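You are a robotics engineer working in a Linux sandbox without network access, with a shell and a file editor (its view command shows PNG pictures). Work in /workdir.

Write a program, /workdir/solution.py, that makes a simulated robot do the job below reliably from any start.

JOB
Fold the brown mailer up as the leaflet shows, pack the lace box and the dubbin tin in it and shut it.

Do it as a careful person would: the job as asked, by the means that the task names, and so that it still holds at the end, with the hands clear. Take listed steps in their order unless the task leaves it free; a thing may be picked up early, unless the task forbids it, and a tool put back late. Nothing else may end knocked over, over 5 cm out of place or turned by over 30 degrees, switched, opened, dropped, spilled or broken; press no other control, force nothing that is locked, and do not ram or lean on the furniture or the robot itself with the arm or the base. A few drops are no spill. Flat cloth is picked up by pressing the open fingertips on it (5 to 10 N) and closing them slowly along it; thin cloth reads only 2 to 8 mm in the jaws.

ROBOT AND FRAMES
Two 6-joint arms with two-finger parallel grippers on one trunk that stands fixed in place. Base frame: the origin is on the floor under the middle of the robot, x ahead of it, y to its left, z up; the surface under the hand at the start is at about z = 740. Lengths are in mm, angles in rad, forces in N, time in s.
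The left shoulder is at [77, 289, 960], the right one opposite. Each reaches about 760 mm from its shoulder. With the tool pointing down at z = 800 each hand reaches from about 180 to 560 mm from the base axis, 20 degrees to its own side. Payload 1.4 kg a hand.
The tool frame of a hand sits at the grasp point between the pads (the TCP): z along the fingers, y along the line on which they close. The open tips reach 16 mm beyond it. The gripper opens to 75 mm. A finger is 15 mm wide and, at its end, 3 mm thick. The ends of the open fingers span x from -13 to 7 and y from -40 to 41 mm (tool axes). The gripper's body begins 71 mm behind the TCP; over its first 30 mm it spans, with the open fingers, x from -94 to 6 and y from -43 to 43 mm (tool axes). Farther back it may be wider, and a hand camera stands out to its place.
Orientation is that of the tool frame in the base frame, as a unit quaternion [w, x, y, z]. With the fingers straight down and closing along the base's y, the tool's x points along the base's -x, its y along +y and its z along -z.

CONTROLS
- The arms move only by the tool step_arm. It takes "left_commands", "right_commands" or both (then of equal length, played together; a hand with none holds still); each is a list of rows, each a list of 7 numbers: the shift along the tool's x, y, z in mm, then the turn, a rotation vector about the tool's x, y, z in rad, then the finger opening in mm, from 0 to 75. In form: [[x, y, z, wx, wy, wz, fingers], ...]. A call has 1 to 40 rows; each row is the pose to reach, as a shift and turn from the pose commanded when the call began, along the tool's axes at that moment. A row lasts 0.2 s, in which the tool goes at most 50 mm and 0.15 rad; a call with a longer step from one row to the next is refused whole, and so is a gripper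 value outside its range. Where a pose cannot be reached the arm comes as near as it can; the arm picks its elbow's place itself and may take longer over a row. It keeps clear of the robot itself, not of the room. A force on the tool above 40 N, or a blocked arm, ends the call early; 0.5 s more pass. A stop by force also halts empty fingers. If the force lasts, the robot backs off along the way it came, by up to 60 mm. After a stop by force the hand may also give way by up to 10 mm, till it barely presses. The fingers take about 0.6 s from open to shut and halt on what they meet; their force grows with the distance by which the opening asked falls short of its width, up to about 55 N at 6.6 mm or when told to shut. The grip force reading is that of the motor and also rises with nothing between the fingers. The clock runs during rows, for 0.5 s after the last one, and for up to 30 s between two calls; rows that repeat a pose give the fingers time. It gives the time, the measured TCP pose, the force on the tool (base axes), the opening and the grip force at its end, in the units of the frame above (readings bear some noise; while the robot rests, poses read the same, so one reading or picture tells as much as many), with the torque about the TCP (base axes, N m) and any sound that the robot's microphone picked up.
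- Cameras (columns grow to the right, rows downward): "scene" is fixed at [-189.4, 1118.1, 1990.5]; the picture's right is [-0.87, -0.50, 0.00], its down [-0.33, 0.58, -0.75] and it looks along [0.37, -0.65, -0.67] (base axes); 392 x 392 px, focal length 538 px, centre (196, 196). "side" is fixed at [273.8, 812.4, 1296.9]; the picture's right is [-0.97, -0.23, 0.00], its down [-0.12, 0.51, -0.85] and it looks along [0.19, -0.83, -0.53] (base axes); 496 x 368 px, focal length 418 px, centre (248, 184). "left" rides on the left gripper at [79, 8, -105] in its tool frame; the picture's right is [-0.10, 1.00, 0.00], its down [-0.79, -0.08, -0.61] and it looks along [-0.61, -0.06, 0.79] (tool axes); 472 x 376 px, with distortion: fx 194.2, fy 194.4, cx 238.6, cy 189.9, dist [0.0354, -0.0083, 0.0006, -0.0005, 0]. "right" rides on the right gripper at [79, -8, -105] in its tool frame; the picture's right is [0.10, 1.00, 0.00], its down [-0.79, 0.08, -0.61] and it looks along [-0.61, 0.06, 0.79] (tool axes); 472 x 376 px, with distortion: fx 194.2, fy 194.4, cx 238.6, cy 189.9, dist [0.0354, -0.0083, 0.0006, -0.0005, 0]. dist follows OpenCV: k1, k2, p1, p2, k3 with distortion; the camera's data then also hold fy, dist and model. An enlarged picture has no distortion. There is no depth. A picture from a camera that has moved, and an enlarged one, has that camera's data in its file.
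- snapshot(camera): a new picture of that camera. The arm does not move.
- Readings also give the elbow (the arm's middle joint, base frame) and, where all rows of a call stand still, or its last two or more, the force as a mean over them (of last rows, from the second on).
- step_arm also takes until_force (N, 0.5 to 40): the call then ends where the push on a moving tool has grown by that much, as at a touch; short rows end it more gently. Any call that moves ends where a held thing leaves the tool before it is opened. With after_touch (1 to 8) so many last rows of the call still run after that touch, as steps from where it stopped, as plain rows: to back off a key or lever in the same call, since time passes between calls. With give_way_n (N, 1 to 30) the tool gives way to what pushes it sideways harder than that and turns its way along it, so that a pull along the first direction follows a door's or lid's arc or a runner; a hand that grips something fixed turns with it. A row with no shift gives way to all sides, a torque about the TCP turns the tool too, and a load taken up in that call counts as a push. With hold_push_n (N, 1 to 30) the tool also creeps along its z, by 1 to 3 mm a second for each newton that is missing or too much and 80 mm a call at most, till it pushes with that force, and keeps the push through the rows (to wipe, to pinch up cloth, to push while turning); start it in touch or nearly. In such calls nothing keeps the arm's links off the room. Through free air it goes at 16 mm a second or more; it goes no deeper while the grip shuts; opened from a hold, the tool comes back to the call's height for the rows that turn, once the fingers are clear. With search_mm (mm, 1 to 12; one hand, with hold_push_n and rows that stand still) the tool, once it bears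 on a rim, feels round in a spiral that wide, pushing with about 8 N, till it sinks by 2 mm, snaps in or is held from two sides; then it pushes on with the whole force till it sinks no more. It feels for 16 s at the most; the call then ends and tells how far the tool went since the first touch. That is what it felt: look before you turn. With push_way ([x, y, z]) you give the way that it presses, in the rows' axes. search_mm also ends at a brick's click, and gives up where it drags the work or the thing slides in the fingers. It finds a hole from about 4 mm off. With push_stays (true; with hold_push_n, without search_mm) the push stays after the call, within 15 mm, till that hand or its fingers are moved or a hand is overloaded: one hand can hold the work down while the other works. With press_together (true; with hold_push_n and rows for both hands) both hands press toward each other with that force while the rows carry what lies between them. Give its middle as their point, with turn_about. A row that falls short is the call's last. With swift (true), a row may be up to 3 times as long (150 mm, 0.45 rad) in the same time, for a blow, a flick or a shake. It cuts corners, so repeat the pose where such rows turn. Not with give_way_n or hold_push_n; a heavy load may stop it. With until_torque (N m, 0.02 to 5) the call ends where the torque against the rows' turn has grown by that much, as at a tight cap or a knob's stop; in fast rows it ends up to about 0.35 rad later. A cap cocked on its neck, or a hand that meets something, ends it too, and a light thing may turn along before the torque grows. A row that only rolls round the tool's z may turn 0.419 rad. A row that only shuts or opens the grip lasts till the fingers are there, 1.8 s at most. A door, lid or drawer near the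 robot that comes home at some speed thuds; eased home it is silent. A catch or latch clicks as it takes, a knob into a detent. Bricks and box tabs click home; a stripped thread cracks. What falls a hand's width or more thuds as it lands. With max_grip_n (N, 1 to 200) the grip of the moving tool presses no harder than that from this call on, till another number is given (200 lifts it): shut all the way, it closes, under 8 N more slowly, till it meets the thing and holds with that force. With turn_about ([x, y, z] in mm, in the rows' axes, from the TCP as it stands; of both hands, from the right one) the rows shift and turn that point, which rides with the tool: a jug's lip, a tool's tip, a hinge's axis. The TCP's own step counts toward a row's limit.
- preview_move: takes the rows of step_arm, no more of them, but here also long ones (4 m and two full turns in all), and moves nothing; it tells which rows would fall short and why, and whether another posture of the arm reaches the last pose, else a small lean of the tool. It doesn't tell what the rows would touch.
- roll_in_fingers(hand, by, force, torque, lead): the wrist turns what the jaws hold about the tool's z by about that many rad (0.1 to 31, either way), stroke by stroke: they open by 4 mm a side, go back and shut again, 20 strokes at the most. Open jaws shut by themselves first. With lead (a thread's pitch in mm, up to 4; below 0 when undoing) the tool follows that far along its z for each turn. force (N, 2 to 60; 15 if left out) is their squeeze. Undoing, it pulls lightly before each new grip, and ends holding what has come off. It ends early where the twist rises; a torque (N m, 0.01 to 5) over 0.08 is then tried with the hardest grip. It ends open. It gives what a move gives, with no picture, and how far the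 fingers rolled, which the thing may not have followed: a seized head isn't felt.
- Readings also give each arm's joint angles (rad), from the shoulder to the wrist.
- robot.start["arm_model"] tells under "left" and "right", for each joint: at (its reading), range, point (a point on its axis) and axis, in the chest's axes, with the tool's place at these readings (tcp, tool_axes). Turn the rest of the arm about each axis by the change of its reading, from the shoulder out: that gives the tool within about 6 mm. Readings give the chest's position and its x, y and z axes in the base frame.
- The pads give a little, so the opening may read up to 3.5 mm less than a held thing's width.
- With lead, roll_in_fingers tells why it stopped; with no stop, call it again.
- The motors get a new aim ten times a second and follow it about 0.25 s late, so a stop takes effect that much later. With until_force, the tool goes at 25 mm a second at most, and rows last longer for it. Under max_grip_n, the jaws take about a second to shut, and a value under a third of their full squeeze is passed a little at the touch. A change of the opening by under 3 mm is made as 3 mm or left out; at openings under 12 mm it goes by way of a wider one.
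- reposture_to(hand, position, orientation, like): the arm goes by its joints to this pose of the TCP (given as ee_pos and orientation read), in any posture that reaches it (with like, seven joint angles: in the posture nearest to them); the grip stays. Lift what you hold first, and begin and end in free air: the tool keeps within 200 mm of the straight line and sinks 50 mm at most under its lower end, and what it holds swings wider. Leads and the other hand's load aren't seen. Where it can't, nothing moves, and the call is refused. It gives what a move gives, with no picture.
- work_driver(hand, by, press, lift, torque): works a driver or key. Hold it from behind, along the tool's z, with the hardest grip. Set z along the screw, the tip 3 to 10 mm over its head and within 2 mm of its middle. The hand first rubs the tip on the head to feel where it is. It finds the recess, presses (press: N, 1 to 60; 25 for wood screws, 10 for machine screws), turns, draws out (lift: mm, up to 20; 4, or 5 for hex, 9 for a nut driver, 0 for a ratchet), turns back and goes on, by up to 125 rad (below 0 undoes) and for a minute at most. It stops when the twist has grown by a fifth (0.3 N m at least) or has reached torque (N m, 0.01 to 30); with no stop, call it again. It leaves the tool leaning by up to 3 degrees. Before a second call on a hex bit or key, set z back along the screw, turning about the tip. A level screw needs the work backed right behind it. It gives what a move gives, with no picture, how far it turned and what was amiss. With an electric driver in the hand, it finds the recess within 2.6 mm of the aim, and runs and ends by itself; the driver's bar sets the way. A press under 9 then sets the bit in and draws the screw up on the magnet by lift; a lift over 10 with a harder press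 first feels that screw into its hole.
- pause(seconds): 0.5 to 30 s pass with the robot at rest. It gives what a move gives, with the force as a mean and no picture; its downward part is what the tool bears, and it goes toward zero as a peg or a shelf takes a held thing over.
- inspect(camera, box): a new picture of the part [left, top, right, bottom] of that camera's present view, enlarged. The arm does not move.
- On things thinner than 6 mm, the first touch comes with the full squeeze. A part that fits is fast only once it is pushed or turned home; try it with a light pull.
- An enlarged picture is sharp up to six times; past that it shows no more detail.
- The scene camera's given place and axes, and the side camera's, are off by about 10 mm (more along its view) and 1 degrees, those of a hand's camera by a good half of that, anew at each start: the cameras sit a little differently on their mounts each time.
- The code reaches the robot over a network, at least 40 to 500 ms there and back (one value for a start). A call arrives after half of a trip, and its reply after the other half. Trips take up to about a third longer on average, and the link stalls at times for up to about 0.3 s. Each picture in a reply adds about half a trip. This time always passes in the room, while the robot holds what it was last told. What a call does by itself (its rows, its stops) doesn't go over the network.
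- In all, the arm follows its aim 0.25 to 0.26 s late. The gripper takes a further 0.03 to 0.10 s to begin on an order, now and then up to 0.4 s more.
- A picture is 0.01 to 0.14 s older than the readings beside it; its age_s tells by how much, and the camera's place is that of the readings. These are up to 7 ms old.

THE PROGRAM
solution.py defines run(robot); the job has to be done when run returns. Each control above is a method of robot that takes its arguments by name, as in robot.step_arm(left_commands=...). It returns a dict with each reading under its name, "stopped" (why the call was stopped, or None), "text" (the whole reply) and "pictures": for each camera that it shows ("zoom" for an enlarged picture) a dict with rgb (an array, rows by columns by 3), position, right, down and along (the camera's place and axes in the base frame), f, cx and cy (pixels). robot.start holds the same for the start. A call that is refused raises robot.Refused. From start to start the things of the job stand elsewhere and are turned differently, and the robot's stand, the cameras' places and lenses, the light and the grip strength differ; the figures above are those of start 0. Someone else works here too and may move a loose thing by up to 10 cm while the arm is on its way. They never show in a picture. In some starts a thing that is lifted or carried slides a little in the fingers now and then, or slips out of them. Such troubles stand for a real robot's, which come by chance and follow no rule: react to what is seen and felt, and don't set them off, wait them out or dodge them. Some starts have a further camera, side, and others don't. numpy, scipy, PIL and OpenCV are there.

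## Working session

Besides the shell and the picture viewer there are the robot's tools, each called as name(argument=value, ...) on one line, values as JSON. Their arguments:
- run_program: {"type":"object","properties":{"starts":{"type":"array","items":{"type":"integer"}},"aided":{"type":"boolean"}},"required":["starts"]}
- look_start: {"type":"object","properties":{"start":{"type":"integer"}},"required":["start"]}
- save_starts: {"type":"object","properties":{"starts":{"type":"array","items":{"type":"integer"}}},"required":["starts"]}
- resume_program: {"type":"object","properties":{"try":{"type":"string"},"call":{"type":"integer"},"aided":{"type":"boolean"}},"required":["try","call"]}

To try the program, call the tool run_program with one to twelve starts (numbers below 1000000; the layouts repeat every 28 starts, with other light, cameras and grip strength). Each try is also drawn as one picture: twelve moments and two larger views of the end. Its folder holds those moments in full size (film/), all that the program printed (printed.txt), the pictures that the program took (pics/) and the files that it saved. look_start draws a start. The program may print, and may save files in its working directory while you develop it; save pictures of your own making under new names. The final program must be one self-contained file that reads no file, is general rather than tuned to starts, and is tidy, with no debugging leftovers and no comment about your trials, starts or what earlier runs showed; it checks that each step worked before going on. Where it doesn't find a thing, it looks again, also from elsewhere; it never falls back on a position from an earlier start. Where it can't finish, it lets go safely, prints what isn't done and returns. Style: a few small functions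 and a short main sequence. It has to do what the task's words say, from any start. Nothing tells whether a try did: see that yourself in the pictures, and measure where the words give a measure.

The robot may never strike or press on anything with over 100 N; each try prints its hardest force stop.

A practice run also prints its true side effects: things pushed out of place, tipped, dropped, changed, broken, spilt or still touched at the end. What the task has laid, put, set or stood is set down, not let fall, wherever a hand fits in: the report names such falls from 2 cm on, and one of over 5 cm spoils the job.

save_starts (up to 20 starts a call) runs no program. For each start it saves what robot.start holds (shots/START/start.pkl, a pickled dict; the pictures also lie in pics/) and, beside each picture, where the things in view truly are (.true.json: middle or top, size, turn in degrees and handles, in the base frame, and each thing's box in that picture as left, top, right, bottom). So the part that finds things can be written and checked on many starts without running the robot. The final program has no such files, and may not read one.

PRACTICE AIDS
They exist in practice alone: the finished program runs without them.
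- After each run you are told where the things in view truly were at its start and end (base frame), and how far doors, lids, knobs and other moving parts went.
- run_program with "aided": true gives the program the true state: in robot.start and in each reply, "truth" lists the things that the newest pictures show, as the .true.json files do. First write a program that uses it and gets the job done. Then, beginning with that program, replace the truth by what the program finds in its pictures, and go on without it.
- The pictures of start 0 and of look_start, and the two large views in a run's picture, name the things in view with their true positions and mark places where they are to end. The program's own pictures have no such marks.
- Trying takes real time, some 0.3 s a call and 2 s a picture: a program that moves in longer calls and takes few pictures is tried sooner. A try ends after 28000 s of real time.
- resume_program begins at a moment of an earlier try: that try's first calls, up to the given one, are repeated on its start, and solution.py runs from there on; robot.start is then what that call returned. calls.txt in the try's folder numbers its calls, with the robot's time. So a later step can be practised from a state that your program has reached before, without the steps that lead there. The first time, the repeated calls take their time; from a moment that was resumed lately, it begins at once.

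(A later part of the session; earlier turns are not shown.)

```bash
cd /workdir && cat src/a_geom.py src/b_arm.py
```

```text
import cv2
import numpy as np
from scipy.ndimage import map_coordinates
from scipy.optimize import least_squares
from scipy.spatial.transform import Rotation

inv, norm = np.linalg.inv, np.linalg.norm


class Failed(Exception):
    """A step that could not be completed."""


# ---------------------------------------------------------------- poses

def pose(p=(0, 0, 0), R=np.eye(3)):
    T = np.eye(4)
    T[:3, :3], T[:3, 3] = R, p
    return T


def rot(v):
    return cv2.Rodrigues(np.array(v, float))[0]


def rotvec(R):
    return Rotation.from_matrix(R).as_rotvec()


def rx(deg):
    return rot([np.radians(deg), 0, 0])


def ry(deg):
    return rot([0, np.radians(deg), 0])


def rz(deg):
    return rot([0, 0, np.radians(deg)])


def apply(T, P):
    return np.asarray(P, float) @ T[:3, :3].T + T[:3, 3]


def twist(x):
    """A small displacement: three shifts in mm and three turns in degrees."""
    return pose(x[:3], rot(np.radians(x[3:6])))


def untwist(T):
    return np.r_[T[:3, 3], np.degrees(rotvec(T[:3, :3]))]


def between(A, B, t):
    return pose(A[:3, 3] + t * (B[:3, 3] - A[:3, 3]), A[:3, :3] @ rot(t * rotvec(A[:3, :3].T @ B[:3, :3])))


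def heading(T):
    return np.degrees(np.arctan2(T[1, 0], T[0, 0]))


def wrap(deg):
    return (deg + 180) % 360 - 180


# ---------------------------------------------------------------- arms

SIDE = {'left': 1, 'right': -1}
OTHER = {'left': 'right', 'right': 'left'}
Q_LOW = np.array([-2.58, -1.535, .035, -1.535, .035, -2.059])
Q_HIGH = np.array([3.02, 2.059, 3.054, 1.535, 3.106, 2.059])
MASSES = [(1, (0, 0, 132), 1.47), (2, (-54, 0, 121), .98), (3, (-54, 0, 58), .47), (4, (0, 0, 5), .4), (5, (0, 0, 60), .75)]
SOFTNESS = np.array([.0038, .004, .0035, .056, .05, .05])
FLEX = np.radians([.05, .05, .05, .4, .4, .4])
DOWN = np.diag([-1., 1, -1])
TIP = pose((0, 0, 16))


def joint_axes(s):
    return np.array([(0, 0, -s), (0, 1, 0), (0, 1, 0), (0, 1, 0), (-s, 0, 0), (0, 0, -s)], float)


def links(s, q):
    """The frames of the six links and of the TCP; s is 1 for the left arm and -1 for the right."""
    places = [(60, 300 * s, 960), (20, 0, 0), (0, 0, 264), (-60, 0, 245), (0, 0, 74), (0, 0, 0)]
    T, out = np.eye(4), []
    for p, axis, angle in zip(places, joint_axes(s), q - [0, 0, 0, 0, np.pi / 2, 0]):
        T = T @ pose(p, rot(axis * angle))
        out.append(T)
    return out + [T @ pose((44, 0, 166.6))]


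def solve_joints(s, T):
    """The joint angles for a TCP pose, and their margin in rad (negative where it is out of reach)."""
    R = T[:3, :3]
    w = T[:3, 3] - R @ [44, 0, 166.6] - [60, 300 * s, 960]
    azimuth = np.arctan2(w[1], w[0])
    Z = rot([0, 0, -azimuth])
    w, z = Z @ w, Z @ R[:, 2]
    pitch, yaw = np.arctan2(z[0], z[2]) % (2 * np.pi), np.arcsin(np.clip(z[1], -1, 1))
    r, u, fore = w[0] - 74 * np.sin(pitch) - 20, w[2] - 74 * np.cos(pitch), np.hypot(60, 245)
    c = (r * r + u * u - 264 ** 2 - fore ** 2) / (2 * 264 * fore)
    bend = np.arccos(np.clip(c, -1, 1))
    shoulder = np.arctan2(r, u) - np.arctan2(fore * np.sin(bend), 264 + fore * np.cos(bend))
    elbow = bend + np.arctan2(60, 245)
    M = (rot([0, pitch, 0]) @ rot([-yaw, 0, 0])).T @ Z @ R
    q = np.array([-s * azimuth, shoulder, elbow, pitch - shoulder - elbow, np.pi / 2 + s * yaw, -s * np.arctan2(M[1, 0], M[0, 0])])
    return q, min((q - Q_LOW).min(), (Q_HIGH - q).min(), bend - .3 if c < 1 else .7 - c)


def gravity_torque(s, q):
    L = links(s, q)
    weights = np.array([[*apply(L[k], p), 1] for k, p, _ in MASSES]) * np.array([[m] for *_, m in MASSES])
    beyond = np.cumsum(weights[::-1], 0)[::-1]
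    torque = np.zeros(6)
    for j in range(1, 5):
        x, y, _ = beyond[j - 1, :3] - beyond[j - 1, 3] * L[j][:3, 3]
        torque[j] = L[j][:3, :3] @ joint_axes(s)[j] @ [-y, x, 0] * 9.81e-3
    return torque


class Arm:
    """One arm with its errors: joint zeros (6), camera mount (6), foot (3) and sag (2)."""
    SPREAD = np.array([2.] * 6 + [4, 6, 7, 1.5, 1.5, 2.] + [3, 6, 1.5] + [.02, .2])

    def __init__(self, name, start):
        self.name, self.s, self.errors = name, SIDE[name], np.zeros(17)
        self.given_mount = inv(self.read(start)) @ camera_pose(start['pictures'][name])
        self.command, self.gap = self.read(start), start[name + '_finger_gap']

    def read(self, reply):
        w, x, y, z = reply[self.name + '_orientation']
        return pose(reply[self.name + '_ee_pos'], Rotation.from_quat([x, y, z, w]).as_matrix())

    def joints(self, reply):
        return np.delete(np.array(reply[self.name + '_joint angles'], float), 2)

    def bend(self, q, e):
        give = np.repeat([.05 + e[15], .5 + e[16]], 3)
        return np.radians(e[:6] + give * gravity_torque(self.s, q))

    def true(self, q, e=None):
        """Where the fingertips really are at these joint readings."""
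        e = self.errors if e is None else e
        return pose(e[12:15]) @ links(self.s, q + self.bend(q, e))[-1] @ TIP

    def mount(self, e=None):
        """The camera in the fingertip frame."""
        return inv(TIP) @ self.given_mount @ twist((self.errors if e is None else e)[6:12])

    def solve(self, T):
        """The joint readings that put the fingertips at T, and their margin."""
        q, margin = solve_joints(self.s, pose(-self.errors[12:15]) @ T @ inv(TIP))
        q = q - self.bend(q, self.errors)
        return q, min(margin, (q - Q_LOW).min(), (Q_HIGH - q).min())

    def aim(self, T):
        q, margin = self.solve(T)
        if margin < 0:
            raise Failed(f'the {self.name} hand cannot reach {np.round(T[:3, 3])} {np.round(q, 2)}')
        return links(self.s, q)[-1]

    def torques(self, q, force, point=(0, 0, 0)):
        L = links(self.s, q)
        tip = apply(L[-1] @ TIP, point)
        return np.array([L[j][:3, :3] @ axis @ np.cross(tip - L[j][:3, 3], force) for j, axis in enumerate(joint_axes(self.s))]) / 1000

    def pressing(self, T, force, point=(0, 0, 0)):
        """The pose to ask for so that the soft arm, with its fingertips at T, presses with this force at a point of them."""
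        q = self.solve(T)[0]
        return self.true(q + SOFTNESS * self.torques(q, force, point))

    def target(self):
        return self.true(solve_joints(self.s, self.command)[0])

    def swing(self, A, B):
        """A path from A to B that is straight in the joints."""
        a, b = self.solve(A)[0], self.solve(B)[0]
        return [self.true(a + (b - a) * t) for t in np.linspace(0, 1, int(abs(a - b).max() / .1) + 2)[1:-1]] + [B]


def spaced(A, path, step, turn):
    out = []
    for B in path:
        n = int(max(norm(B[:3, 3] - A[:3, 3]) / step, norm(rotvec(A[:3, :3].T @ B[:3, :3])) / turn) - 1e-6) + 1
        out += [between(A, B, (k + 1) / n) for k in range(n)]
        A = B
    return out


class Rig:
    """Both arms, moved by the true poses of their fingertips."""

    def __init__(self, robot):
        self.robot, self.reply = robot, robot.start
        self.arms = {h: Arm(h, robot.start) for h in SIDE}

    def at(self, h):
        arm, q = self.arms[h], self.arms[h].joints(self.reply)
        return arm.true(q + FLEX * arm.torques(q, self.force(h)))

    def force(self, h):
        return np.array(self.reply[h + '_contact_force'])

    def move(self, paths, gaps=None, step=30, turn=.12, rest=0, **options):
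        """Plays paths (hand: pose or list of poses) together; returns why the robot stopped, if it did."""
        rows = {}
        for h in {**paths, **(gaps or {})}:
            arm, path = self.arms[h], paths.get(h)
            arm.gap = (gaps or {}).get(h, arm.gap)
            path = [] if path is None else spaced(arm.target(), path if isinstance(path, list) else [path], step, turn)
            rows[h] = [arm.aim(T) for T in path] or [arm.command]
        n = max(map(len, rows.values())) + rest
        for k in range(0, n, 40):
            if self.play({h: (r + r[-1:] * n)[k:min(n, k + 40)] for h, r in rows.items()}, options):
                return self.reply['stopped']

    def play(self, rows, options):
        commands = {}
        for h, path in rows.items():
            steps = [inv(self.arms[h].command) @ T for T in path]
            commands[h + '_commands'] = [np.r_[T[:3, 3], rotvec(T[:3, :3]), self.arms[h].gap].tolist() for T in steps]
        self.reply = self.robot.step_arm(**commands, **options)
        for h, path in rows.items():
            self.arms[h].command = self.arms[h].read(self.reply) if self.reply['stopped'] else path[-1]
        return self.reply['stopped']

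    def look(self, camera):
        """A new picture; that of a hand's camera carries the arm's joint readings."""
        picture = self.robot.snapshot(camera=camera)['pictures'][camera]
        if camera in SIDE:
            picture.update(hand=camera, joints=self.arms[camera].joints(self.reply))
        return picture

    def eye(self, picture, e=None):
        """Where the camera of this picture really was."""
        if 'hand' not in picture:
            return camera_pose(picture)
        arm = self.arms[picture['hand']]
        return arm.true(picture['joints'], e) @ arm.mount(e)
```

```bash
cd /workdir && cat src/c_vis.py src/d_card.py
```

```text
# ---------------------------------------------------------------- the flat blank and the cameras

TABLE, CARD = 740., 3.
HALF = np.array([
    (0, -111), (7, -113.5), (10.5, -121.7), (95, -121.7), (95, -120), (125, -118), (150, -103.5), (150, -66), (146, -62),
    (98, -62), (98, -60.3), (161.5, -60.3), (161.5, -56.8), (229, -53.8), (229, -43), (232, -42), (232, -22), (229, -21),
    (229, 21), (232, 22), (232, 42), (229, 43), (229, 53.8), (161.5, 56.8), (161.5, 60.3), (98, 60.3), (98, 62), (146, 62),
    (150, 66), (150, 103.5), (125, 118), (95, 120), (88, 123), (101, 128.5), (113, 137.5), (128, 153.5), (141, 173),
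    (141, 212), (88, 229), (87.5, 236.4), (82, 236.4), (82, 275), (80, 283), (76, 289), (70, 292.5), (63, 293.5), (0, 293.5)])
OUTLINE = np.vstack([HALF, (HALF * [-1, 1])[-2:0:-1]])


def camera_pose(c):
    return pose(c['position'], Rotation.from_matrix(np.c_[c['right'], c['down'], c['along']]).as_matrix())


def pixels(c, P):
    """Projects points given in the camera's frame."""
    z = np.maximum(P[..., 2], 1.)
    x, y = P[..., 0] / z, P[..., 1] / z
    if 'dist' in c:
        k, r = c['dist'], np.minimum(x * x + y * y, 3.)
        g = 1 + k[0] * r + k[1] * r * r
        x, y = x * g + 2 * k[2] * x * y + k[3] * (r + 2 * x * x), y * g + k[2] * (r + 2 * y * y) + 2 * k[3] * x * y
    return np.stack([c['f'] * x + c['cx'] - .5, c.get('fy', c['f']) * y + c['cy'] - .5], -1)


def sample(image, u):
    return map_coordinates(image, [u[..., 1], u[..., 0]], order=1, cval=np.nan)


def shades(c):
    """How brown (above 0) or teal (below 0) each pixel is, and its red level."""
    if 'shades' not in c:
        rgb = cv2.GaussianBlur(c['rgb'].astype(np.float32), (0, 0), .6)
        c['shades'] = (rgb[..., 0] - rgb[..., 1]) / (rgb.sum(2) + 20), rgb[..., 0]
    return c['shades']


def rim(polygon, step=4.):
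    """Points along the longer edges of a polygon, with their outward normals."""
    P, N = [], []
    for a, b in zip(polygon, np.roll(polygon, -1, 0)):
        length = norm(b - a)
        if length >= 8:
            n = int(length / step)
            P += [[*(a + (b - a) * (k + .5) / n), 0] for k in range(n)]
            N += [[(b - a)[1] / length, (a - b)[0] / length, 0]] * n
    return np.array(P), np.array(N)


def across(c, X, P, along, out, reach):
    """Short pixel lines across a model's edge: their middles, directions, offsets and points."""
    u = pixels(c, apply(X, P))
    t = pixels(c, apply(X, P + along)) - u
    n = np.c_[t[:, 1], -t[:, 0]] / (norm(t, axis=1)[:, None] + 1e-9)
    n *= np.sign(((pixels(c, apply(X, P + out)) - u) * n).sum(1))[:, None]
    s = np.arange(-reach - 4, reach + 4.1, .5)
    return u, n, s[8:-8], u[:, None] + n[:, None] * s[None, :, None]


def peak(d, s):
    """The offset and height of the top of each row of d."""
    d = np.nan_to_num(d)
    i, k = np.arange(len(d)), np.clip(d.argmax(1), 1, d.shape[1] - 2)
    a, b, c = d[i, k - 1], d[i, k], d[i, k + 1]
    return s[k] + .25 * np.clip((a - c) / np.minimum(a - 2 * b + c, -1e-6), -1, 1), b


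def card_edges(c, X, P, N, reach):
    """Where the picture turns from card to table across these edge points."""
    u, n, s, lines = across(c, X, P, np.cross([0, 0, 1], N), N, reach)
    hue, red = (sample(m, lines) for m in shades(c))
    drop = np.where((hue[:, 2:-14] > .02) & (hue[:, 16:] < -.05), 1 - red[:, 9:-7] / red[:, 7:-9], 0)
    offset, height = peak(drop, s)
    ok = (height > .08) & (apply(X, P)[:, 2] > 20)
    return P[ok], (u + n * offset[:, None])[ok], n[ok]


def edge_misses(c, X, edges):
    P, found, n = edges
    return ((pixels(c, apply(X, P)) - found) * n).sum(1)


def fit_outline(c, X, reaches=(26, 20, 14, 10, 6, 4, 3, 2)):
    """Refines X, the flat blank in the camera's frame; also gives the weight matrix of its error."""
    P, N = rim(OUTLINE)
    P, N = (v[(abs(abs(P[:, 1]) - 61) > 2) | (abs(P[:, 0]) > 150)] for v in (P, N))
    for reach in reaches:
        edges = card_edges(c, X, P, N, reach)
        if len(edges[0]) < 70:
            return None
        hold = np.repeat([reach * .1 if reach > 5 else .02, .05], 3)
        fit = least_squares(lambda x: np.r_[edge_misses(c, twist(x) @ X, edges), x * hold], np.zeros(6), loss='cauchy', f_scale=reach / 5)
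        X = twist(fit.x) @ X
    if np.median(abs(fit.fun[:-6])) > .5:
        return None
    spread = inv(fit.jac.T @ fit.jac) * 1.5 ** 2 + np.diag([.6, .6, .6, .15, .15, .15]) ** 2
    return X, np.linalg.cholesky(inv(spread)).T


def finger_edges(arm, pictures):
    """The outline of the open fingers in the hand's pictures, which ties the camera to the fingertips."""
    c = pictures[0]
    green = cv2.GaussianBlur(np.mean([p['rgb'][..., 1] for p in pictures], 0), (0, 0), .6)
    z = np.r_[np.arange(-24., -3, 2), np.arange(-62., -31, 2)]
    side = np.c_[0 * z + 6, 37.5 + np.interp(z, [-68, -27, 0], [24.4, 7.4, 3.1]), z]
    slope = np.c_[0 * z, np.where(z > -27, -.16, -.41), 0 * z + 1]
    P = np.vstack([side, [(6, 39.2, .3)] * 6])
    along = np.vstack([slope, [(0, 1, 0)] * 6])
    out = np.array([(0, 1, 0)] * len(z) + [(0, 0, 1)] * 6)
    P, along, out = (np.vstack([v, v * [1, -1, 1]]) for v in (P, along, out))
    X = inv(arm.mount())
    for reach in (24, 16, 10, 5, 3):
        u, n, s, lines = across(c, X, P, along, out, reach)
        g = sample(green, lines)
        offset, height = peak((g[:, 10:-6] - g[:, 6:-10]) / g[:, 6:-10], s)
        ok = (height > .1) & ((out[:, 2] == 0) | (reach < 12))
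        edges = P[ok], (u + n * offset[:, None])[ok], n[ok]
        fit = least_squares(lambda x: np.r_[edge_misses(c, twist(x) @ X, edges), x * np.repeat([.1, .5], 3)], np.zeros(6), loss='cauchy', f_scale=reach / 5)
        X = twist(fit.x) @ X
    return edges


def on_table(x):
    """The mailer's frame from its place and heading: x to its right, y to its back, z up from the top of its floor."""
    return pose((x[0], x[1], TABLE + CARD), rz(x[2]))


def calibrate(rig, views, M):
    """Fits both arms' errors and the blank's place to views (picture, blank in the camera, weight)."""
    own = {h: [v[0] for v in views if v[0]['hand'] == h] for h in SIDE}
    fingers = {h: finger_edges(rig.arms[h], own[h]) for h in SIDE}

    def misses(x):
        e = {'left': x[3:20], 'right': x[20:]}
        out = [W @ untwist(inv(rig.eye(c, e[c['hand']])) @ on_table(x) @ inv(X)) for c, X, W in views]
        for h, arm in rig.arms.items():
            out += [e[h] / Arm.SPREAD, edge_misses(own[h][0], inv(arm.mount(e[h])), fingers[h])]
        return np.concatenate(out)

    fit = least_squares(misses, np.r_[M[:2, 3], heading(M), np.zeros(34)], loss='soft_l1', f_scale=1.5, ftol=1e-4)
    rig.arms['left'].errors, rig.arms['right'].errors = fit.x[3:20], fit.x[20:]
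    return on_table(fit.x), np.sqrt((fit.fun[:6 * len(views)].reshape(-1, 6) ** 2).mean(1))


def hand(h, p, lean=0., tip=0., roll=0.):
    """A fingertip pose, written for the right hand (the left is its mirror image) with x to the right and y ahead.
    At rest the fingers point down and the camera faces the robot. roll swings the camera to the hand's own side,
    then lean points the fingers at the middle and tip points them away from the robot."""
    s = -SIDE[h]
    return pose((s * p[0], p[1], p[2]), rx(tip) @ ry(s * lean) @ rz(s * roll + 90) @ DOWN)


# ---------------------------------------------------------------- the mailer's panels

def panels():
    """Each panel's parent, a point of its crease, its way outward and its outline, all on the flat blank."""
    def whole(half):
        return half + [(-x, y) for x, y in half[::-1]]

    out = {'floor': (None, (0, 0), (0, 1), whole([(98, -59), (98, 59)])),
           'front': ('floor', (0, -59), (0, -1), whole([(10.5, -121.7), (95, -121.7), (95, -59)])),
           'back': ('floor', (0, 59), (0, 1), whole([(95, 59), (95, 122)])),
           'lid': ('back', (0, 122), (0, 1), whole([(87.5, 122), (87.5, 236.4)])),
           'tuck': ('lid', (0, 236.4), (0, 1), whole([(82, 236.4), (82, 275), (76, 289), (63, 293.5)]))}
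    ear = [(95, 62), (146, 62), (150, 66), (150, 103.5), (125, 118), (95, 120)]
    for h, s in SIDE.items():
        for name, parent, shape in (
                ('outer', 'floor', [(98.3, -60.3), (161.3, -60.3), (161.3, 60.3), (98.3, 60.3)]),
                ('top', h + ' outer', [(161.3, -56.8), (168.1, -56.8), (168.1, 56.8), (161.3, 56.8)]),
                ('inner', h + ' top', [(168.1, -56.5), (229, -53.8), (229, 53.8), (168.1, 56.5)]),
                ('front ear', 'front', [(x, -y) for x, y in ear[::-1]]), ('back ear', 'back', ear),
                ('wing', 'lid', [(87.3, 123), (101, 128.5), (113, 137.5), (128, 153.5), (141, 173), (141, 212), (87.3, 229)])):
            out[f'{h} {name}'] = (parent, (-s * shape[0][0], 0), (-s, 0), [(-s * x, y) for x, y in shape])
    return out


PANELS = panels()


def folded(name, angles):
    """The move that takes a panel from the flat blank to its place at these crease angles."""
    parent, point, way, _ = PANELS[name]
    if parent is None:
        return np.eye(4)
    crease = pose((*point, -CARD / 2))
    turn = rot(np.radians(angles.get(name, 0.)) * np.array([way[1], -way[0], 0]))
    return folded(parent, angles) @ crease @ pose(R=turn) @ inv(crease)
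```

```bash
cd /workdir && cat src/dev.py src/x4*.py src/x6*.py b.sh
```

```text
import pickle, os, time
np.set_printoptions(precision=1, suppress=True, linewidth=200)
LOG = []
class Spy:
    def __init__(s, robot): s.robot = robot; s.start = robot.start; s.Refused = robot.Refused; s.truth = {}; s.n = 0
    def __getattr__(s, name):
        def f(**kw):
            r = getattr(s.robot, name)(**kw); s.n += 1
            if r.get('truth'): s.fresh = {t['name'].replace('brown mailer ', ''): t for t in r['truth']}; s.truth.update(s.fresh)
            if r.get('stopped') and 'until_force' not in kw: print('STOP', s.n, r['stopped'])
            for l in r['text'].split('\n'):
                if any(k in l for k in ('sound', 'short', 'heard')): print('  #', s.n, l[:230])
            LOG.append(dict(n=s.n, name=name, r={k: v for k, v in r.items() if k not in ('text', 'pictures')}))
            return r
        return f
_play = Rig.play
def play(self, rows, options):
    r = _play(self, rows, options); LOG[-1]['cmd'] = {h: a.command.copy() for h, a in self.arms.items()}; LOG[-1]['gap'] = {h: a.gap for h, a in self.arms.items()}; LOG[-1]['M'] = getattr(self, 'M', None); return r
Rig.play = play
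def tipview(rig, h, w=45):
    return rig.robot.inspect(camera=h, box=[238 - int(w * 1.25), 170 - w, 238 + int(w * 1.25), 170 + w])['pictures']['zoom']
def short(n): return ''.join(w[0] for w in n.split())
def angles(rig):
    T = rig.robot.fresh; m = T.get('brown mailer', {})
    return f"M{m.get('centre')},{m.get('yaw')},t{m.get('tilt')} " + ' '.join(f"{short(n)}={t['now']:.0f}" for n, t in sorted(T.items(), key=lambda v: short(v[0])) if 'now' in t and abs(t['now']) > .5)
def show(rig, tag='', M=None, hands=SIDE):
    I = inv(M) if M is not None else np.eye(4); o = []
    for h in hands:
        T = rig.at(h); C = rig.arms[h].target()
        o.append(f"{h[0]} p{(I@T)[:3,3]} e{I[:3,:3]@(T-C)[:3,3]} F{I[:3,:3]@rig.force(h)} g{rig.reply[h+'_finger_gap']}")
    print(f"{tag} #{rig.robot.n}", ' | '.join(o))
def zoom(rig, cam, P, rad):
    c = FIXED[cam]
    u = pixels(c, apply(inv(camera_pose(c)), P)); w = rad * c['f'] / norm(P - c['position']); H, W = c['rgb'].shape[:2]
    box = [int(np.clip(v, 0, m)) for v, m in zip([u[0] - w * W / H, u[1] - w, u[0] + w * W / H, u[1] + w], (W, H, W, H))]
    return rig.robot.inspect(camera=cam, box=box)['pictures']['zoom']
def peek(rig, M, tag='', cam='side', rad=150, at=(0, 0, 40)):
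    zoom(rig, cam, apply(M, at), rad); print(tag, f'#{rig.robot.n}', angles(rig))
def true_M(robot):
    m = [t for t in robot.start['truth'] if t['name'] == 'brown mailer'][0]
    return on_table([*m['centre'][:2], m['yaw']])
def save(rig, **kw):
    pickle.dump(dict(log=LOG, arms={h: dict(vars(a)) for h, a in rig.arms.items()}, fixed=FIXED, **kw), open('log.pkl', 'wb'))
import signal, hashlib, traceback
def _dog(*a): raise RuntimeError('watchdog')
def key(robot): return hashlib.md5(repr([robot.start['left_ee_pos'], robot.start['right_ee_pos'], robot.start['pictures']['scene']['position']]).encode()).hexdigest()[:8]
FIXED = {}
def run(robot):
    try: signal.signal(signal.SIGVTALRM, _dog); signal.setitimer(signal.ITIMER_VIRTUAL, 900)
    except Exception as e: print('no watchdog', e)
    G = {}; FIXED.update({c: v for c, v in robot.start.get('pictures', {}).items() if c in ('scene', 'side')})
    try: main(Spy(robot), G)
    except Exception: print(traceback.format_exc()[-700:])
    if 'rig' in G: save(G['rig'], M=G.get('M'))
def resume(robot, G, run, n):
    import glob
    d = pickle.load(open(glob.glob(f'/workdir/runs/{run}*')[0] + '/log.pkl', 'rb')); e = [e for e in d['log'] if 'cmd' in e and e['n'] <= n][-1]
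    rig = G['rig'] = Rig.__new__(Rig); rig.robot = robot; rig.reply = e['r']; rig.arms = {}; robot.n = n; LOG.extend(v for v in d['log'] if v['n'] <= n)
    for h in SIDE:
        a = rig.arms[h] = Arm.__new__(Arm); vars(a).update(d['arms'][h]); a.command = e['cmd'][h]; a.gap = e.get('gap', {h: a.gap})[h]
    FIXED.update(d.get('fixed') or pickle.load(open('/workdir/shots/0/start.pkl', 'rb'))['pictures']); M = G['M'] = rig.M = d['M'] if e.get('M') is None else e['M']
    return rig, M
VIEWS = [((110, -40, 130), 0, 0, 0), ((60, 10, 90), 35, 0, 0), ((30, -30, 90), 45, 0, 70), ((60, -20, 110), 10, 25, 100), ((40, -60, 100), 0, 35, 40),
         ((90, 0, 80), 20, -15, 20), ((110, 20, 90), 20, 0, -50), ((20, 0, 70), 25, -5, 40)]
def quick(robot, G):
    rig = G['rig'] = Rig(robot); f = f'/workdir/cache/{key(robot)}.pkl'
    if os.path.exists(f):
        M, e = pickle.load(open(f, 'rb'))
        for h in SIDE: rig.arms[h].errors = e[h]
    else:
        M = true_M(robot); F = on_table([*M[:2, 3], -90]); views = []
        for h in SIDE:
            o = OTHER[h]; rig.move({o: rig.arms[o].swing(rig.at(o), pose([300, SIDE[o] * 400, 930], DOWN))})
            for v in VIEWS:
                T = F @ hand(h, *v)
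                if rig.arms[h].solve(T)[1] < .08: continue
                rig.move({h: rig.arms[h].swing(rig.arms[h].target(), T)}, rest=2, step=40)
                c = rig.look(h); r = fit_outline(c, inv(rig.eye(c)) @ M)
                if r: views.append((c, *r))
        M, res = calibrate(rig, views, M); print(M[:3, 3], heading(M), res)
        pickle.dump((M, {h: a.errors for h, a in rig.arms.items()}), open(f, 'wb'))
    G['M'] = M
    rig.move({h: rig.arms[h].swing(rig.arms[h].target(), M @ hand(h, (150, -30, 130), 15)) for h in SIDE}, {h: 0 for h in SIDE})
    return rig, M
def main(robot, G):
    rig, M = quick(robot, G); h, o = 'left', 'right'
    def H(h, p, a, F=(0, 0, 0), c=(0, 0, 0)): return rig.arms[h].pressing(M @ hand(h, p, *a) @ pose(-np.array(c)), M[:3, :3] @ (np.array(F) * [-SIDE[h], 1, 1]), c)
    def hold(p, b, N):
        rig.move({o: [H(o, (*p[:2], 20), b), H(o, p, b, (0, 0, -1))]}, rest=1); rig.move({o: H(o, p, b, (0, 0, -N))}, step=3, rest=1)
    p, b = (-10, 20, .5), (35, -26, 37); hold(p, b, 26)
    y0, L, x, c = -59, 62.7, 55, (0, -37.5, 0)
    def P(): return apply(inv(M) @ rig.at(h), c)
    def rep(tag, look=True):
        if look: rig.look(h)
        T = inv(M) @ rig.at(h); print(tag, P(), M[:3, :3].T @ rig.force(h), angles(rig) if look else '')
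    def arc(d, r, F, a): b = np.radians(d); return H(h, (x, y0 - r * np.cos(b), z0 + r * np.sin(b)), a, (0, F * np.cos(b), 0 - F * np.sin(b)), c)
    rig.move({h: rig.arms[h].swing(rig.at(h), H(h, (x, y0 - L - 8, 60), (0, 7, 90), c=c))}, {h: 75})
    for a, F, top in (((-3, 5, 90), 18, 30), ((0, 30, 90), 9, 50)):
        rig.move({h: [H(h, (x, y0 - L - 6, 30), a, c=c), H(h, (x, y0 - L - 6, 8), a, c=c)]})
        rig.move({h: H(h, (x, y0 - L - 6, -3), a, c=c)}, step=4, rest=1); rep('down')
        z0 = P()[2]
        rig.move({h: [H(h, (x, y0 - L, z0), a, (0, 4, -1), c), H(h, (x, y0 - L, z0), a, (0, F, -2), c)]}, step=3, rest=1); rep('push')
        rig.move({h: [arc(d, L, F, a) for d in np.arange(5, top + 1, 5)]}, step=1.5); rep('up')
        rig.move({h: [H(h, (x, y0 - L - 12, P()[2]), a, c=c)]})
    c = (0, 0, 0); a = (15, 33, 90)
    rig.move({h: H(h, (x, -140, 20), a)}, {h: 0}, rest=3); rep('shut')
    rig.move({h: [H(h, (x, -135, 4), a), H(h, (x, -108, 4), a)]}, step=8); rep('in')
    def at(d, F):
        X = folded('front', {'front': d}); return H(h, apply(X, (x, -59 - 47, -5.5)), a, X[:3, 2] * F)
    def angle(): p = P(); v = np.array([-59 - p[1], p[2] + 1.5]); return np.degrees(np.arctan2(v[1], v[0]) + np.arcsin(4 / norm(v)))
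    lo = 10
    for top in (60, 90, 110, 125, 140, 155):
        rig.move({h: [at(d, 6) for d in np.arange(lo, top + 1, 5)]}, step=8, rest=1); rep(f'top{top} {angle():.0f}')
        lo = top * .55 - 15
        rig.move({h: [at(d, 0) for d in np.arange(top, lo, -5)]}, step=10); rep(f'back {angle():.0f}')
    robot.pause(seconds=20); rep('wait'); peek(rig, M)
def main(robot, G):
    rig, M = resume(robot, G, '021', 51); h, o = 'left', 'right'; x = 55; a = (15, 33, 90); c = (0, 0, 0)
    def H(h, p, a, F=(0, 0, 0), c=(0, 0, 0)): return rig.arms[h].pressing(M @ hand(h, p, *a) @ pose(-np.array(c)), M[:3, :3] @ (np.array(F) * [-SIDE[h], 1, 1]), c)
    def P(): return apply(inv(M) @ rig.at(h), c)
    def rep(tag):
        rig.look(h); print(tag, P(), M[:3, :3].T @ rig.force(h), angles(rig)[28:])
    def at(d, F):
        X = folded('front', {'front': d}); return H(h, apply(X, (x, -59 - 47, -5.5)), a, X[:3, 2] * F)
    for top, wait, n in ((140, 0, 1), (140, 0, 4), (140, 8, 1), (140, 30, 1), (155, 0, 1), (155, 20, 1), (170, 0, 1)):
        for k in range(n):
            rig.move({h: [at(d, 6) for d in np.arange(70, top + 1, 5)]}, step=8, rest=1)
            if k == n - 1: rep(f'top{top} {wait} {n}')
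            if wait: robot.pause(seconds=wait); rep('held')
            rig.move({h: [at(d, 0) for d in np.arange(top, 69, -5)]}, step=10)
        rep('   back')
#!/bin/bash
cd /workdir; cat src/[a-w]_*.py src/dev.py $(for a in "$@"; do echo src/$a.py; done) > solution.py; python3 -m py_compile solution.py
```

```bash
cd /workdir && cat kit.py clear.py last.py t3.py geo.py; cat shots/0/pics/*scene.true.json | head -150; ls shots/0/pics
```

```text
import glob, pickle
for f in sorted(glob.glob('/workdir/src/[a-w]_*.py')): exec(compile(open(f).read(), f, 'exec'))
exec(open('/workdir/clear.py').read())
np.set_printoptions(precision=1, suppress=True, linewidth=200)
def Q(h, T): return solve_joints(SIDE[h], T @ inv(TIP))
def test(tag, M, angles, pic=False, lim=25, **hands):
    qs, gaps, mg = {}, {}, []
    for h in SIDE:
        p, a, gap, *c = hands.get(h, ((300, -50, 150), (10,), 0))
        qs[h], m = Q(h, M @ hand(h, p, *a) @ pose(-np.array(c[0] if c else (0, 0, 0)))); gaps[h] = gap
        if h in hands: mg.append(f'{h[0]}{m:.2f}' + ('' if m > .1 else str(qs[h])))
    d = clearances(qs, gaps, M, angles)
    print(tag, *mg, ' '.join(f'{k}={v:.0f}' for k, v in sorted(d.items(), key=lambda kv: kv[1])[:6] if v < lim))
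    if pic: draw(qs, gaps, M, angles)
def worst(M, angles, hands, skip=()):
    qs, gaps, m = {}, {}, 99
    for h in SIDE:
        p, a, gap, *c = hands.get(h, ((300, -50, 150), (10,), 0))
        qs[h], mg = Q(h, M @ hand(h, p, *a) @ pose(-np.array(c[0] if c else (0, 0, 0)))); gaps[h] = gap
        if h in hands: m = min(m, mg * 100)
    d = clearances(qs, gaps, M, angles); d['reach'] = m
    for k in d:
        if 'finger-table' in k: d[k] *= 2
    return min((v, k) for k, v in d.items() if not any(s in k for s in skip))
def search(cases, x0, lo, hi, n=150, skip=(), seed=0, cap=30):
    """cases(x) -> list of (M, angles, hands)"""
    rng = np.random.default_rng(seed); lo, hi = np.array(lo, float), np.array(hi, float)
    def f(x, bar=-1e9):
        w = (99, '')
        for c in cases(x):
            w = min(w, worst(*c, skip))
            if w[0] <= bar: break
        return w
    x = np.array(x0, float); b = f(x)
    for i in range(n):
        if b[0] >= cap: break
        y = np.clip(x + (hi - lo) * rng.normal(size=len(x)) * rng.choice([.05, .15, .4]) * (rng.random(len(x)) < .6), lo, hi); v = f(y, b[0])
        if v[0] > b[0]: x, b = y, v
    print(np.round(x), f'{b[0]:.0f}', b[1]); return x
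"""Offline clearance model (dev only). Exec'd after solution.py's definitions."""
from scipy.spatial import cKDTree
def _box(lo, hi, st=8):
    g = np.stack(np.meshgrid(*[np.linspace(a, b, max(2, int((b - a) / st) + 1)) for a, b in zip(lo, hi)]), -1).reshape(-1, 3)
    return g[((g == lo) | (g == hi)).any(1)]
def _cyl(a, b, r, st=10):
    a, b = np.array(a, float), np.array(b, float); d = (b - a) / norm(b - a); u = np.cross(d, [.3, .5, .81]); u /= norm(u); v = np.cross(d, u)
    th = np.linspace(0, 2 * np.pi, max(6, int(6.3 * r / st)), endpoint=False); ring = np.outer(np.cos(th), u) + np.outer(np.sin(th), v)
    return np.vstack([a + (b - a) * t + r * ring for t in np.linspace(0, 1, int(norm(b - a) / st) + 2)] + [e + r * .5 * ring for e in (a, b)])
def _finger():
    P = []
    for z in np.r_[0:12:2, 12:86:4]:
        t = np.interp(z, [0, 27, 68, 85], [2.6, 7, 24, 5]); x0 = np.interp(z, [0, 3, 50, 75], [-4, -8, -49, -94])
        for x in np.linspace(x0, 6 if z else 4, max(3, int((6 - x0) / 5))): P += [(x, 0, -z), (x, t, -z)]
    return np.array(P)
FING = _finger()
BODY = np.vstack([_box((-94, -43, -105), (6, 43, -85)), _cyl((-44, 0, -105), (-44, 0, -213), 30), _box((-92, -20, -150), (-70, 20, -108))])
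CAM = np.vstack([_cyl((-16, 0, -138), (80, 0, -135), 6), _cyl((76, 0, -118), (104, 0, -152), 17)])
def cloud(s, q, gap):
    L = links(s, q); T = L[-1] @ TIP
    f = FING + [0, gap / 2, 0]
    return dict(finger=apply(T, np.vstack([f, f * [1, -1, 1]])), body=apply(T, BODY), cam=apply(T, CAM + [0, 8 * s, 0]),
        wrist=np.vstack([apply(L[3], _cyl((-70, 0, 74), (35, 0, 74), 32)), apply(L[3], _cyl((0, -45, 0), (0, 45, 0), 33)), _cyl(L[2][:3, 3], L[3][:3, 3], 28, 16)]))
TIPMASK = np.tile(FING[:, 2] > -13, 2)
def panel_dist(name, angles, P):
    Q = apply(inv(folded(name, angles)), P); poly = np.array(PANELS[name][3], float)
    a, b = poly, np.roll(poly, -1, 0); d = b - a; w = Q[:, None, :2] - a
    t = np.clip((w * d).sum(2) / (d * d).sum(1), 0, 1); e = norm(w - t[..., None] * d, axis=2).min(1)
    cr = d[:, 0] * w[..., 1] - d[:, 1] * w[..., 0]; inside = (cr >= -1e-6).all(1) | (cr <= 1e-6).all(1)
    return np.hypot(np.where(inside, 0, e), Q[:, 2] + 1.5) - 1.5
def clearances(qs, gaps, M, angles):
    C = {h: cloud(SIDE[h], qs[h], gaps[h]) for h in SIDE}; out = {}
    t = {k: cKDTree(v) for k, v in C['right'].items()}
    for a, P in C['left'].items():
        for b in t: out[f'L{a}-R{b}'] = t[b].query(P, distance_upper_bound=60)[0].min()
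    for h in SIDE:
        c = dict(C[h]); c['finger'] = c['finger'][~TIPMASK]
        for a, P in c.items():
            out[f'{h[0]}{a}-table'] = P[:, 2].min() - 740 + (5 if a == 'finger' else 0)
            if a != 'finger': out[f'{h[0]}{a}-platform'] = np.hypot(np.maximum(P[:, 0] - 135, 0), np.maximum(P[:, 2] - 905, 0)).min()
            if M is None: continue
            Q = apply(inv(M), P); Q = Q[Q[:, 2] < 260]
            if len(Q):
                for n in PANELS:
                    if abs(folded(n, angles) - np.eye(4)).max() > 1e-3: out[f'{h[0]}{a}-{n}'] = panel_dist(n, angles, Q).min()
    return out
def draw(qs, gaps, M, angles, file='/workdir/v/d.png'):
    im = np.full((420, 1260, 3), 255, np.uint8); I = inv(M)
    views = [lambda P: np.c_[210 + .7 * P[:, 0], 230 - .7 * P[:, 1]], lambda P: np.c_[630 + .7 * P[:, 0], 360 - .7 * P[:, 2]], lambda P: np.c_[1050 + .7 * P[:, 1], 360 - .7 * P[:, 2]]]
    for v in views:
        for h, col in (('left', (200, 0, 0)), ('right', (0, 0, 200))):
            for P in cloud(SIDE[h], qs[h], gaps[h]).values():
                for u in v(apply(I, P)).astype(int):
                    if 0 <= u[0] < 1260 and 0 <= u[1] < 420: im[u[1], u[0]] = col
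        for n in PANELS: cv2.polylines(im, [v(apply(folded(n, angles), np.c_[PANELS[n][3], np.zeros(len(PANELS[n][3]))])).astype(np.int32)], True, (0, 130, 0), 1)
    cv2.imwrite(file, im)
import glob,pickle,cv2,numpy as np
def last(k=-1): return sorted(glob.glob('/workdir/runs/*'))[k]
def log(d=None): return pickle.load(open((d or last())+'/log.pkl','rb'))
def grid(ims,nc,out='/workdir/v/a.png',sc=1):
    ims=[cv2.resize(i,None,fx=sc,fy=sc,interpolation=cv2.INTER_CUBIC if sc>1 else cv2.INTER_AREA) for i in ims]
    H=max(i.shape[0] for i in ims); W=max(i.shape[1] for i in ims); nr=(len(ims)+nc-1)//nc
    o=np.zeros((nr*H,nc*W,3),np.uint8)
    for k,im in enumerate(ims): o[k//nc*H:k//nc*H+im.shape[0],k%nc*W:k%nc*W+im.shape[1]]=im
    cv2.imwrite(out,o)
if __name__=='__main__':
    import sys
    d=last() if len(sys.argv)<5 else glob.glob(f'/workdir/runs/{sys.argv[4]}*')[0]
    fs=[f for f in sorted(glob.glob(d+'/pics/*.png')) if '/000_' not in f and any(k in f.split('/')[-1] for k in sys.argv[1].split(','))]
    ims=[]
    for f in fs:
        im=cv2.imread(f); im=np.clip(im.astype(float)*1.35,0,255).astype(np.uint8); cv2.putText(im,f.split('/')[-1][:-4],(3,16),0,.55,(0,255,255),1); ims.append(im)
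    grid(ims,int(sys.argv[2]),sc=float(sys.argv[3])); print(d,len(ims))
from kit import *
from last import grid
ims=[]
M=on_table([350,0,-75])
for i in range(28):
    s=pickle.load(open(f'shots/{i}/start.pkl','rb')); c=s['pictures']['scene']
    X,Y=np.meshgrid(np.arange(860,60,-4.),np.arange(600,-520,-4.),indexing='ij')
    u=pixels(c,apply(inv(camera_pose(c)),np.stack([X,Y,0*X+740],-1))).astype(np.float32)
    im=cv2.remap(c['rgb'][...,::-1].copy(),u[...,0],u[...,1],cv2.INTER_LINEAR); im=np.clip(im*1.3,0,255).astype(np.uint8)
    P=apply(M,np.c_[OUTLINE,0*OUTLINE[:,0]]); cv2.polylines(im,[np.c_[(600-P[:,1])/4,(860-P[:,0])/4].astype(np.int32)],True,(0,0,255),1)
    cv2.putText(im,str(i),(3,16),0,.55,(0,255,255),1); ims.append(im)
grid(ims,5)
import json,glob,numpy as np,collections
def truth(i):
    T={}
    for f in glob.glob(f'/workdir/shots/{i}/pics/*.true.json'):
        for t in json.load(open(f))['things']: T[t['name']]=t
    return T
def pose(i):
    T=truth(i); m=T['brown mailer']
    a=np.array(T['brown mailer left inner wall']['centre'][:2]) if 'brown mailer left inner wall' in T else None
    b=np.array(T['brown mailer right inner wall']['centre'][:2]) if 'brown mailer right inner wall' in T else None
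    yaw=np.radians(m['yaw'])
    if a is not None and b is not None: yaw=np.arctan2(*(b-a)[::-1])
    return np.array(m['centre'][:2]),yaw
if __name__=='__main__':
  D=collections.defaultdict(lambda:collections.defaultdict(list))
  for i in range(28):
    T=truth(i); c,yaw=pose(i)
    R=np.array([[np.cos(yaw),-np.sin(yaw)],[np.sin(yaw),np.cos(yaw)]])
    for n,t in T.items():
        if 'mailer' not in n: continue
        for k in('centre','pivot','top','handles','axis'):
            if k in t:
                v=np.array(t[k]).reshape(-1)[:2]
                D[n][k].append(R.T@(v-(0 if k=='axis' else c)))
  for n in D: print(n[13:].ljust(18),{k:(np.round(np.mean(v,0),1).tolist()) for k,v in D[n].items()},len(D[n]['centre']), np.round(np.std(D[n]['centre'],0),1) if len(D[n]['centre']) else '')
{"time_s": 0.0, "things": [{"name": "brown mailer", "centre": [411.0, -49.0, 741.0], "size": [196.0, 118.0, 3.0], "yaw": -98.0, "tilt": 0, "foot_top_z": [740.0, 743.0], "box": [180, 198, 243, 241]}, {"name": "lace box", "centre": [647.0, -268.0, 748.0], "size": [95.0, 40.0, 17.0], "yaw": -96.0, "tilt": 0, "foot_top_z": [740.0, 757.0], "box": [173, 153, 192, 169]}, {"name": "brown mailer inside", "top": [415.0, -50.0, 743.0], "size": [152.0, 91.0], "yaw": -98.0}, {"name": "dubbin tin", "centre": [428.0, 370.0, 749.0], "size": [52.0, 52.0, 18.0], "yaw": 167.0, "tilt": 0, "foot_top_z": [740.0, 758.0], "box": [128, 292, 146, 310]}, {"name": "brown mailer left front ear", "centre": [340.0, 84.0, 741.0], "handles": [[347.0, 104.0, 741.0]], "moves": "turns", "axis": [0.99, -0.14, 0.0], "pivot": [334.0, 58.0, 741.0], "now": -0.0, "shut_open": [90.0, 0.0], "box": [200, 241, 224, 257]}, {"name": "brown mailer left wall top", "centre": [435.0, 114.0, 741.0], "moves": "turns", "axis": [0.99, -0.14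, 0.0], "pivot": [434.0, 111.0, 741.0], "now": 0.0, "shut_open": [90.0, 0.0], "box": [167, 237, 195, 254]}, {"name": "brown mailer left outer wall", "centre": [430.0, 80.0, 741.0], "moves": "turns", "axis": [0.99, -0.14, 0.0], "pivot": [425.0, 48.0, 741.0], "now": -0.0, "shut_open": [90.0, 0.0], "box": [167, 225, 208, 253]}, {"name": "brown mailer left inner wall", "centre": [440.0, 148.0, 741.0], "handles": [[443.0, 171.0, 741.0]], "moves": "turns", "axis": [0.99, -0.14, 0.0], "pivot": [435.0, 117.0, 741.0], "now": 0.0, "shut_open": [90.0, 0.0], "box": [155, 238, 194, 265]}, {"name": "brown mailer front wall", "centre": [322.0, -36.0, 741.0], "moves": "turns", "axis": [0.14, 0.99, 0.0], "pivot": [352.0, -41.0, 741.0], "now": 0.0, "shut_open": [90.0, 0.0], "box": [209, 209, 249, 250]}, {"name": "brown mailer left back ear", "centre": [517.0, 58.0, 741.0], "handles": [[516.0, 79.0, 741.0]], "moves": "turns", "axis": [0.99, -0.14, 0.0], "pivot": [515.0, 32.0, 741.0], "now": 0.0, "shut_open": [90.0, 0.0], "box": [159, 217, 179, 233]}, {"name": "brown mailer back wall", "centre": [501.0, -62.0, 741.0], "moves": "turns", "axis": [-0.14, -0.99, 0.0], "pivot": [469.0, -58.0, 741.0], "now": -0.0, "shut_open": [90.0, 0.0], "box": [165, 192, 196, 225]}, {"name": "brown mailer right front ear", "centre": [305.0, -156.0, 741.0], "handles": [[306.0, -177.0, 741.0]], "moves": "turns", "axis": [-0.99, 0.14, 0.0], "pivot": [307.0, -130.0, 741.0], "now": -0.0, "shut_open": [90.0, 0.0]}, {"name": "brown mailer right inner wall", "centre": [382.0, -246.0, 741.0], "handles": [[379.0, -269.0, 741.0]], "moves": "turns", "axis": [-0.99, 0.14, 0.0], "pivot": [387.0, -215.0, 741.0], "now": 0.0, "shut_open": [90.0, 0.0]}, {"name": "brown mailer left lid wing", "centre": [605.0, 34.0, 741.0], "handles":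 [[620.0, 55.0, 741.0]], "moves": "turns", "axis": [0.99, -0.14, 0.0], "pivot": [599.0, 11.0, 741.0], "now": 0.0, "shut_open": [90.0, 0.0], "box": [137, 202, 166, 218]}, {"name": "brown mailer right outer wall", "centre": [392.0, -178.0, 741.0], "moves": "turns", "axis": [-0.99, 0.14, 0.0], "pivot": [397.0, -146.0, 741.0], "now": -0.0, "shut_open": [90.0, 0.0], "box": [225, 186, 244, 208]}, {"name": "brown mailer right wall top", "centre": [387.0, -212.0, 741.0], "moves": "turns", "axis": [-0.99, 0.14, 0.0], "pivot": [388.0, -209.0, 741.0], "now": 0.0, "shut_open": [90.0, 0.0]}]}000_left.json
000_left.png
000_left.true.json
000_right.json
000_right.png
000_right.true.json
000_scene.json
000_scene.png
000_scene.true.json
000_side.json
000_side.png
000_side.true.json
```

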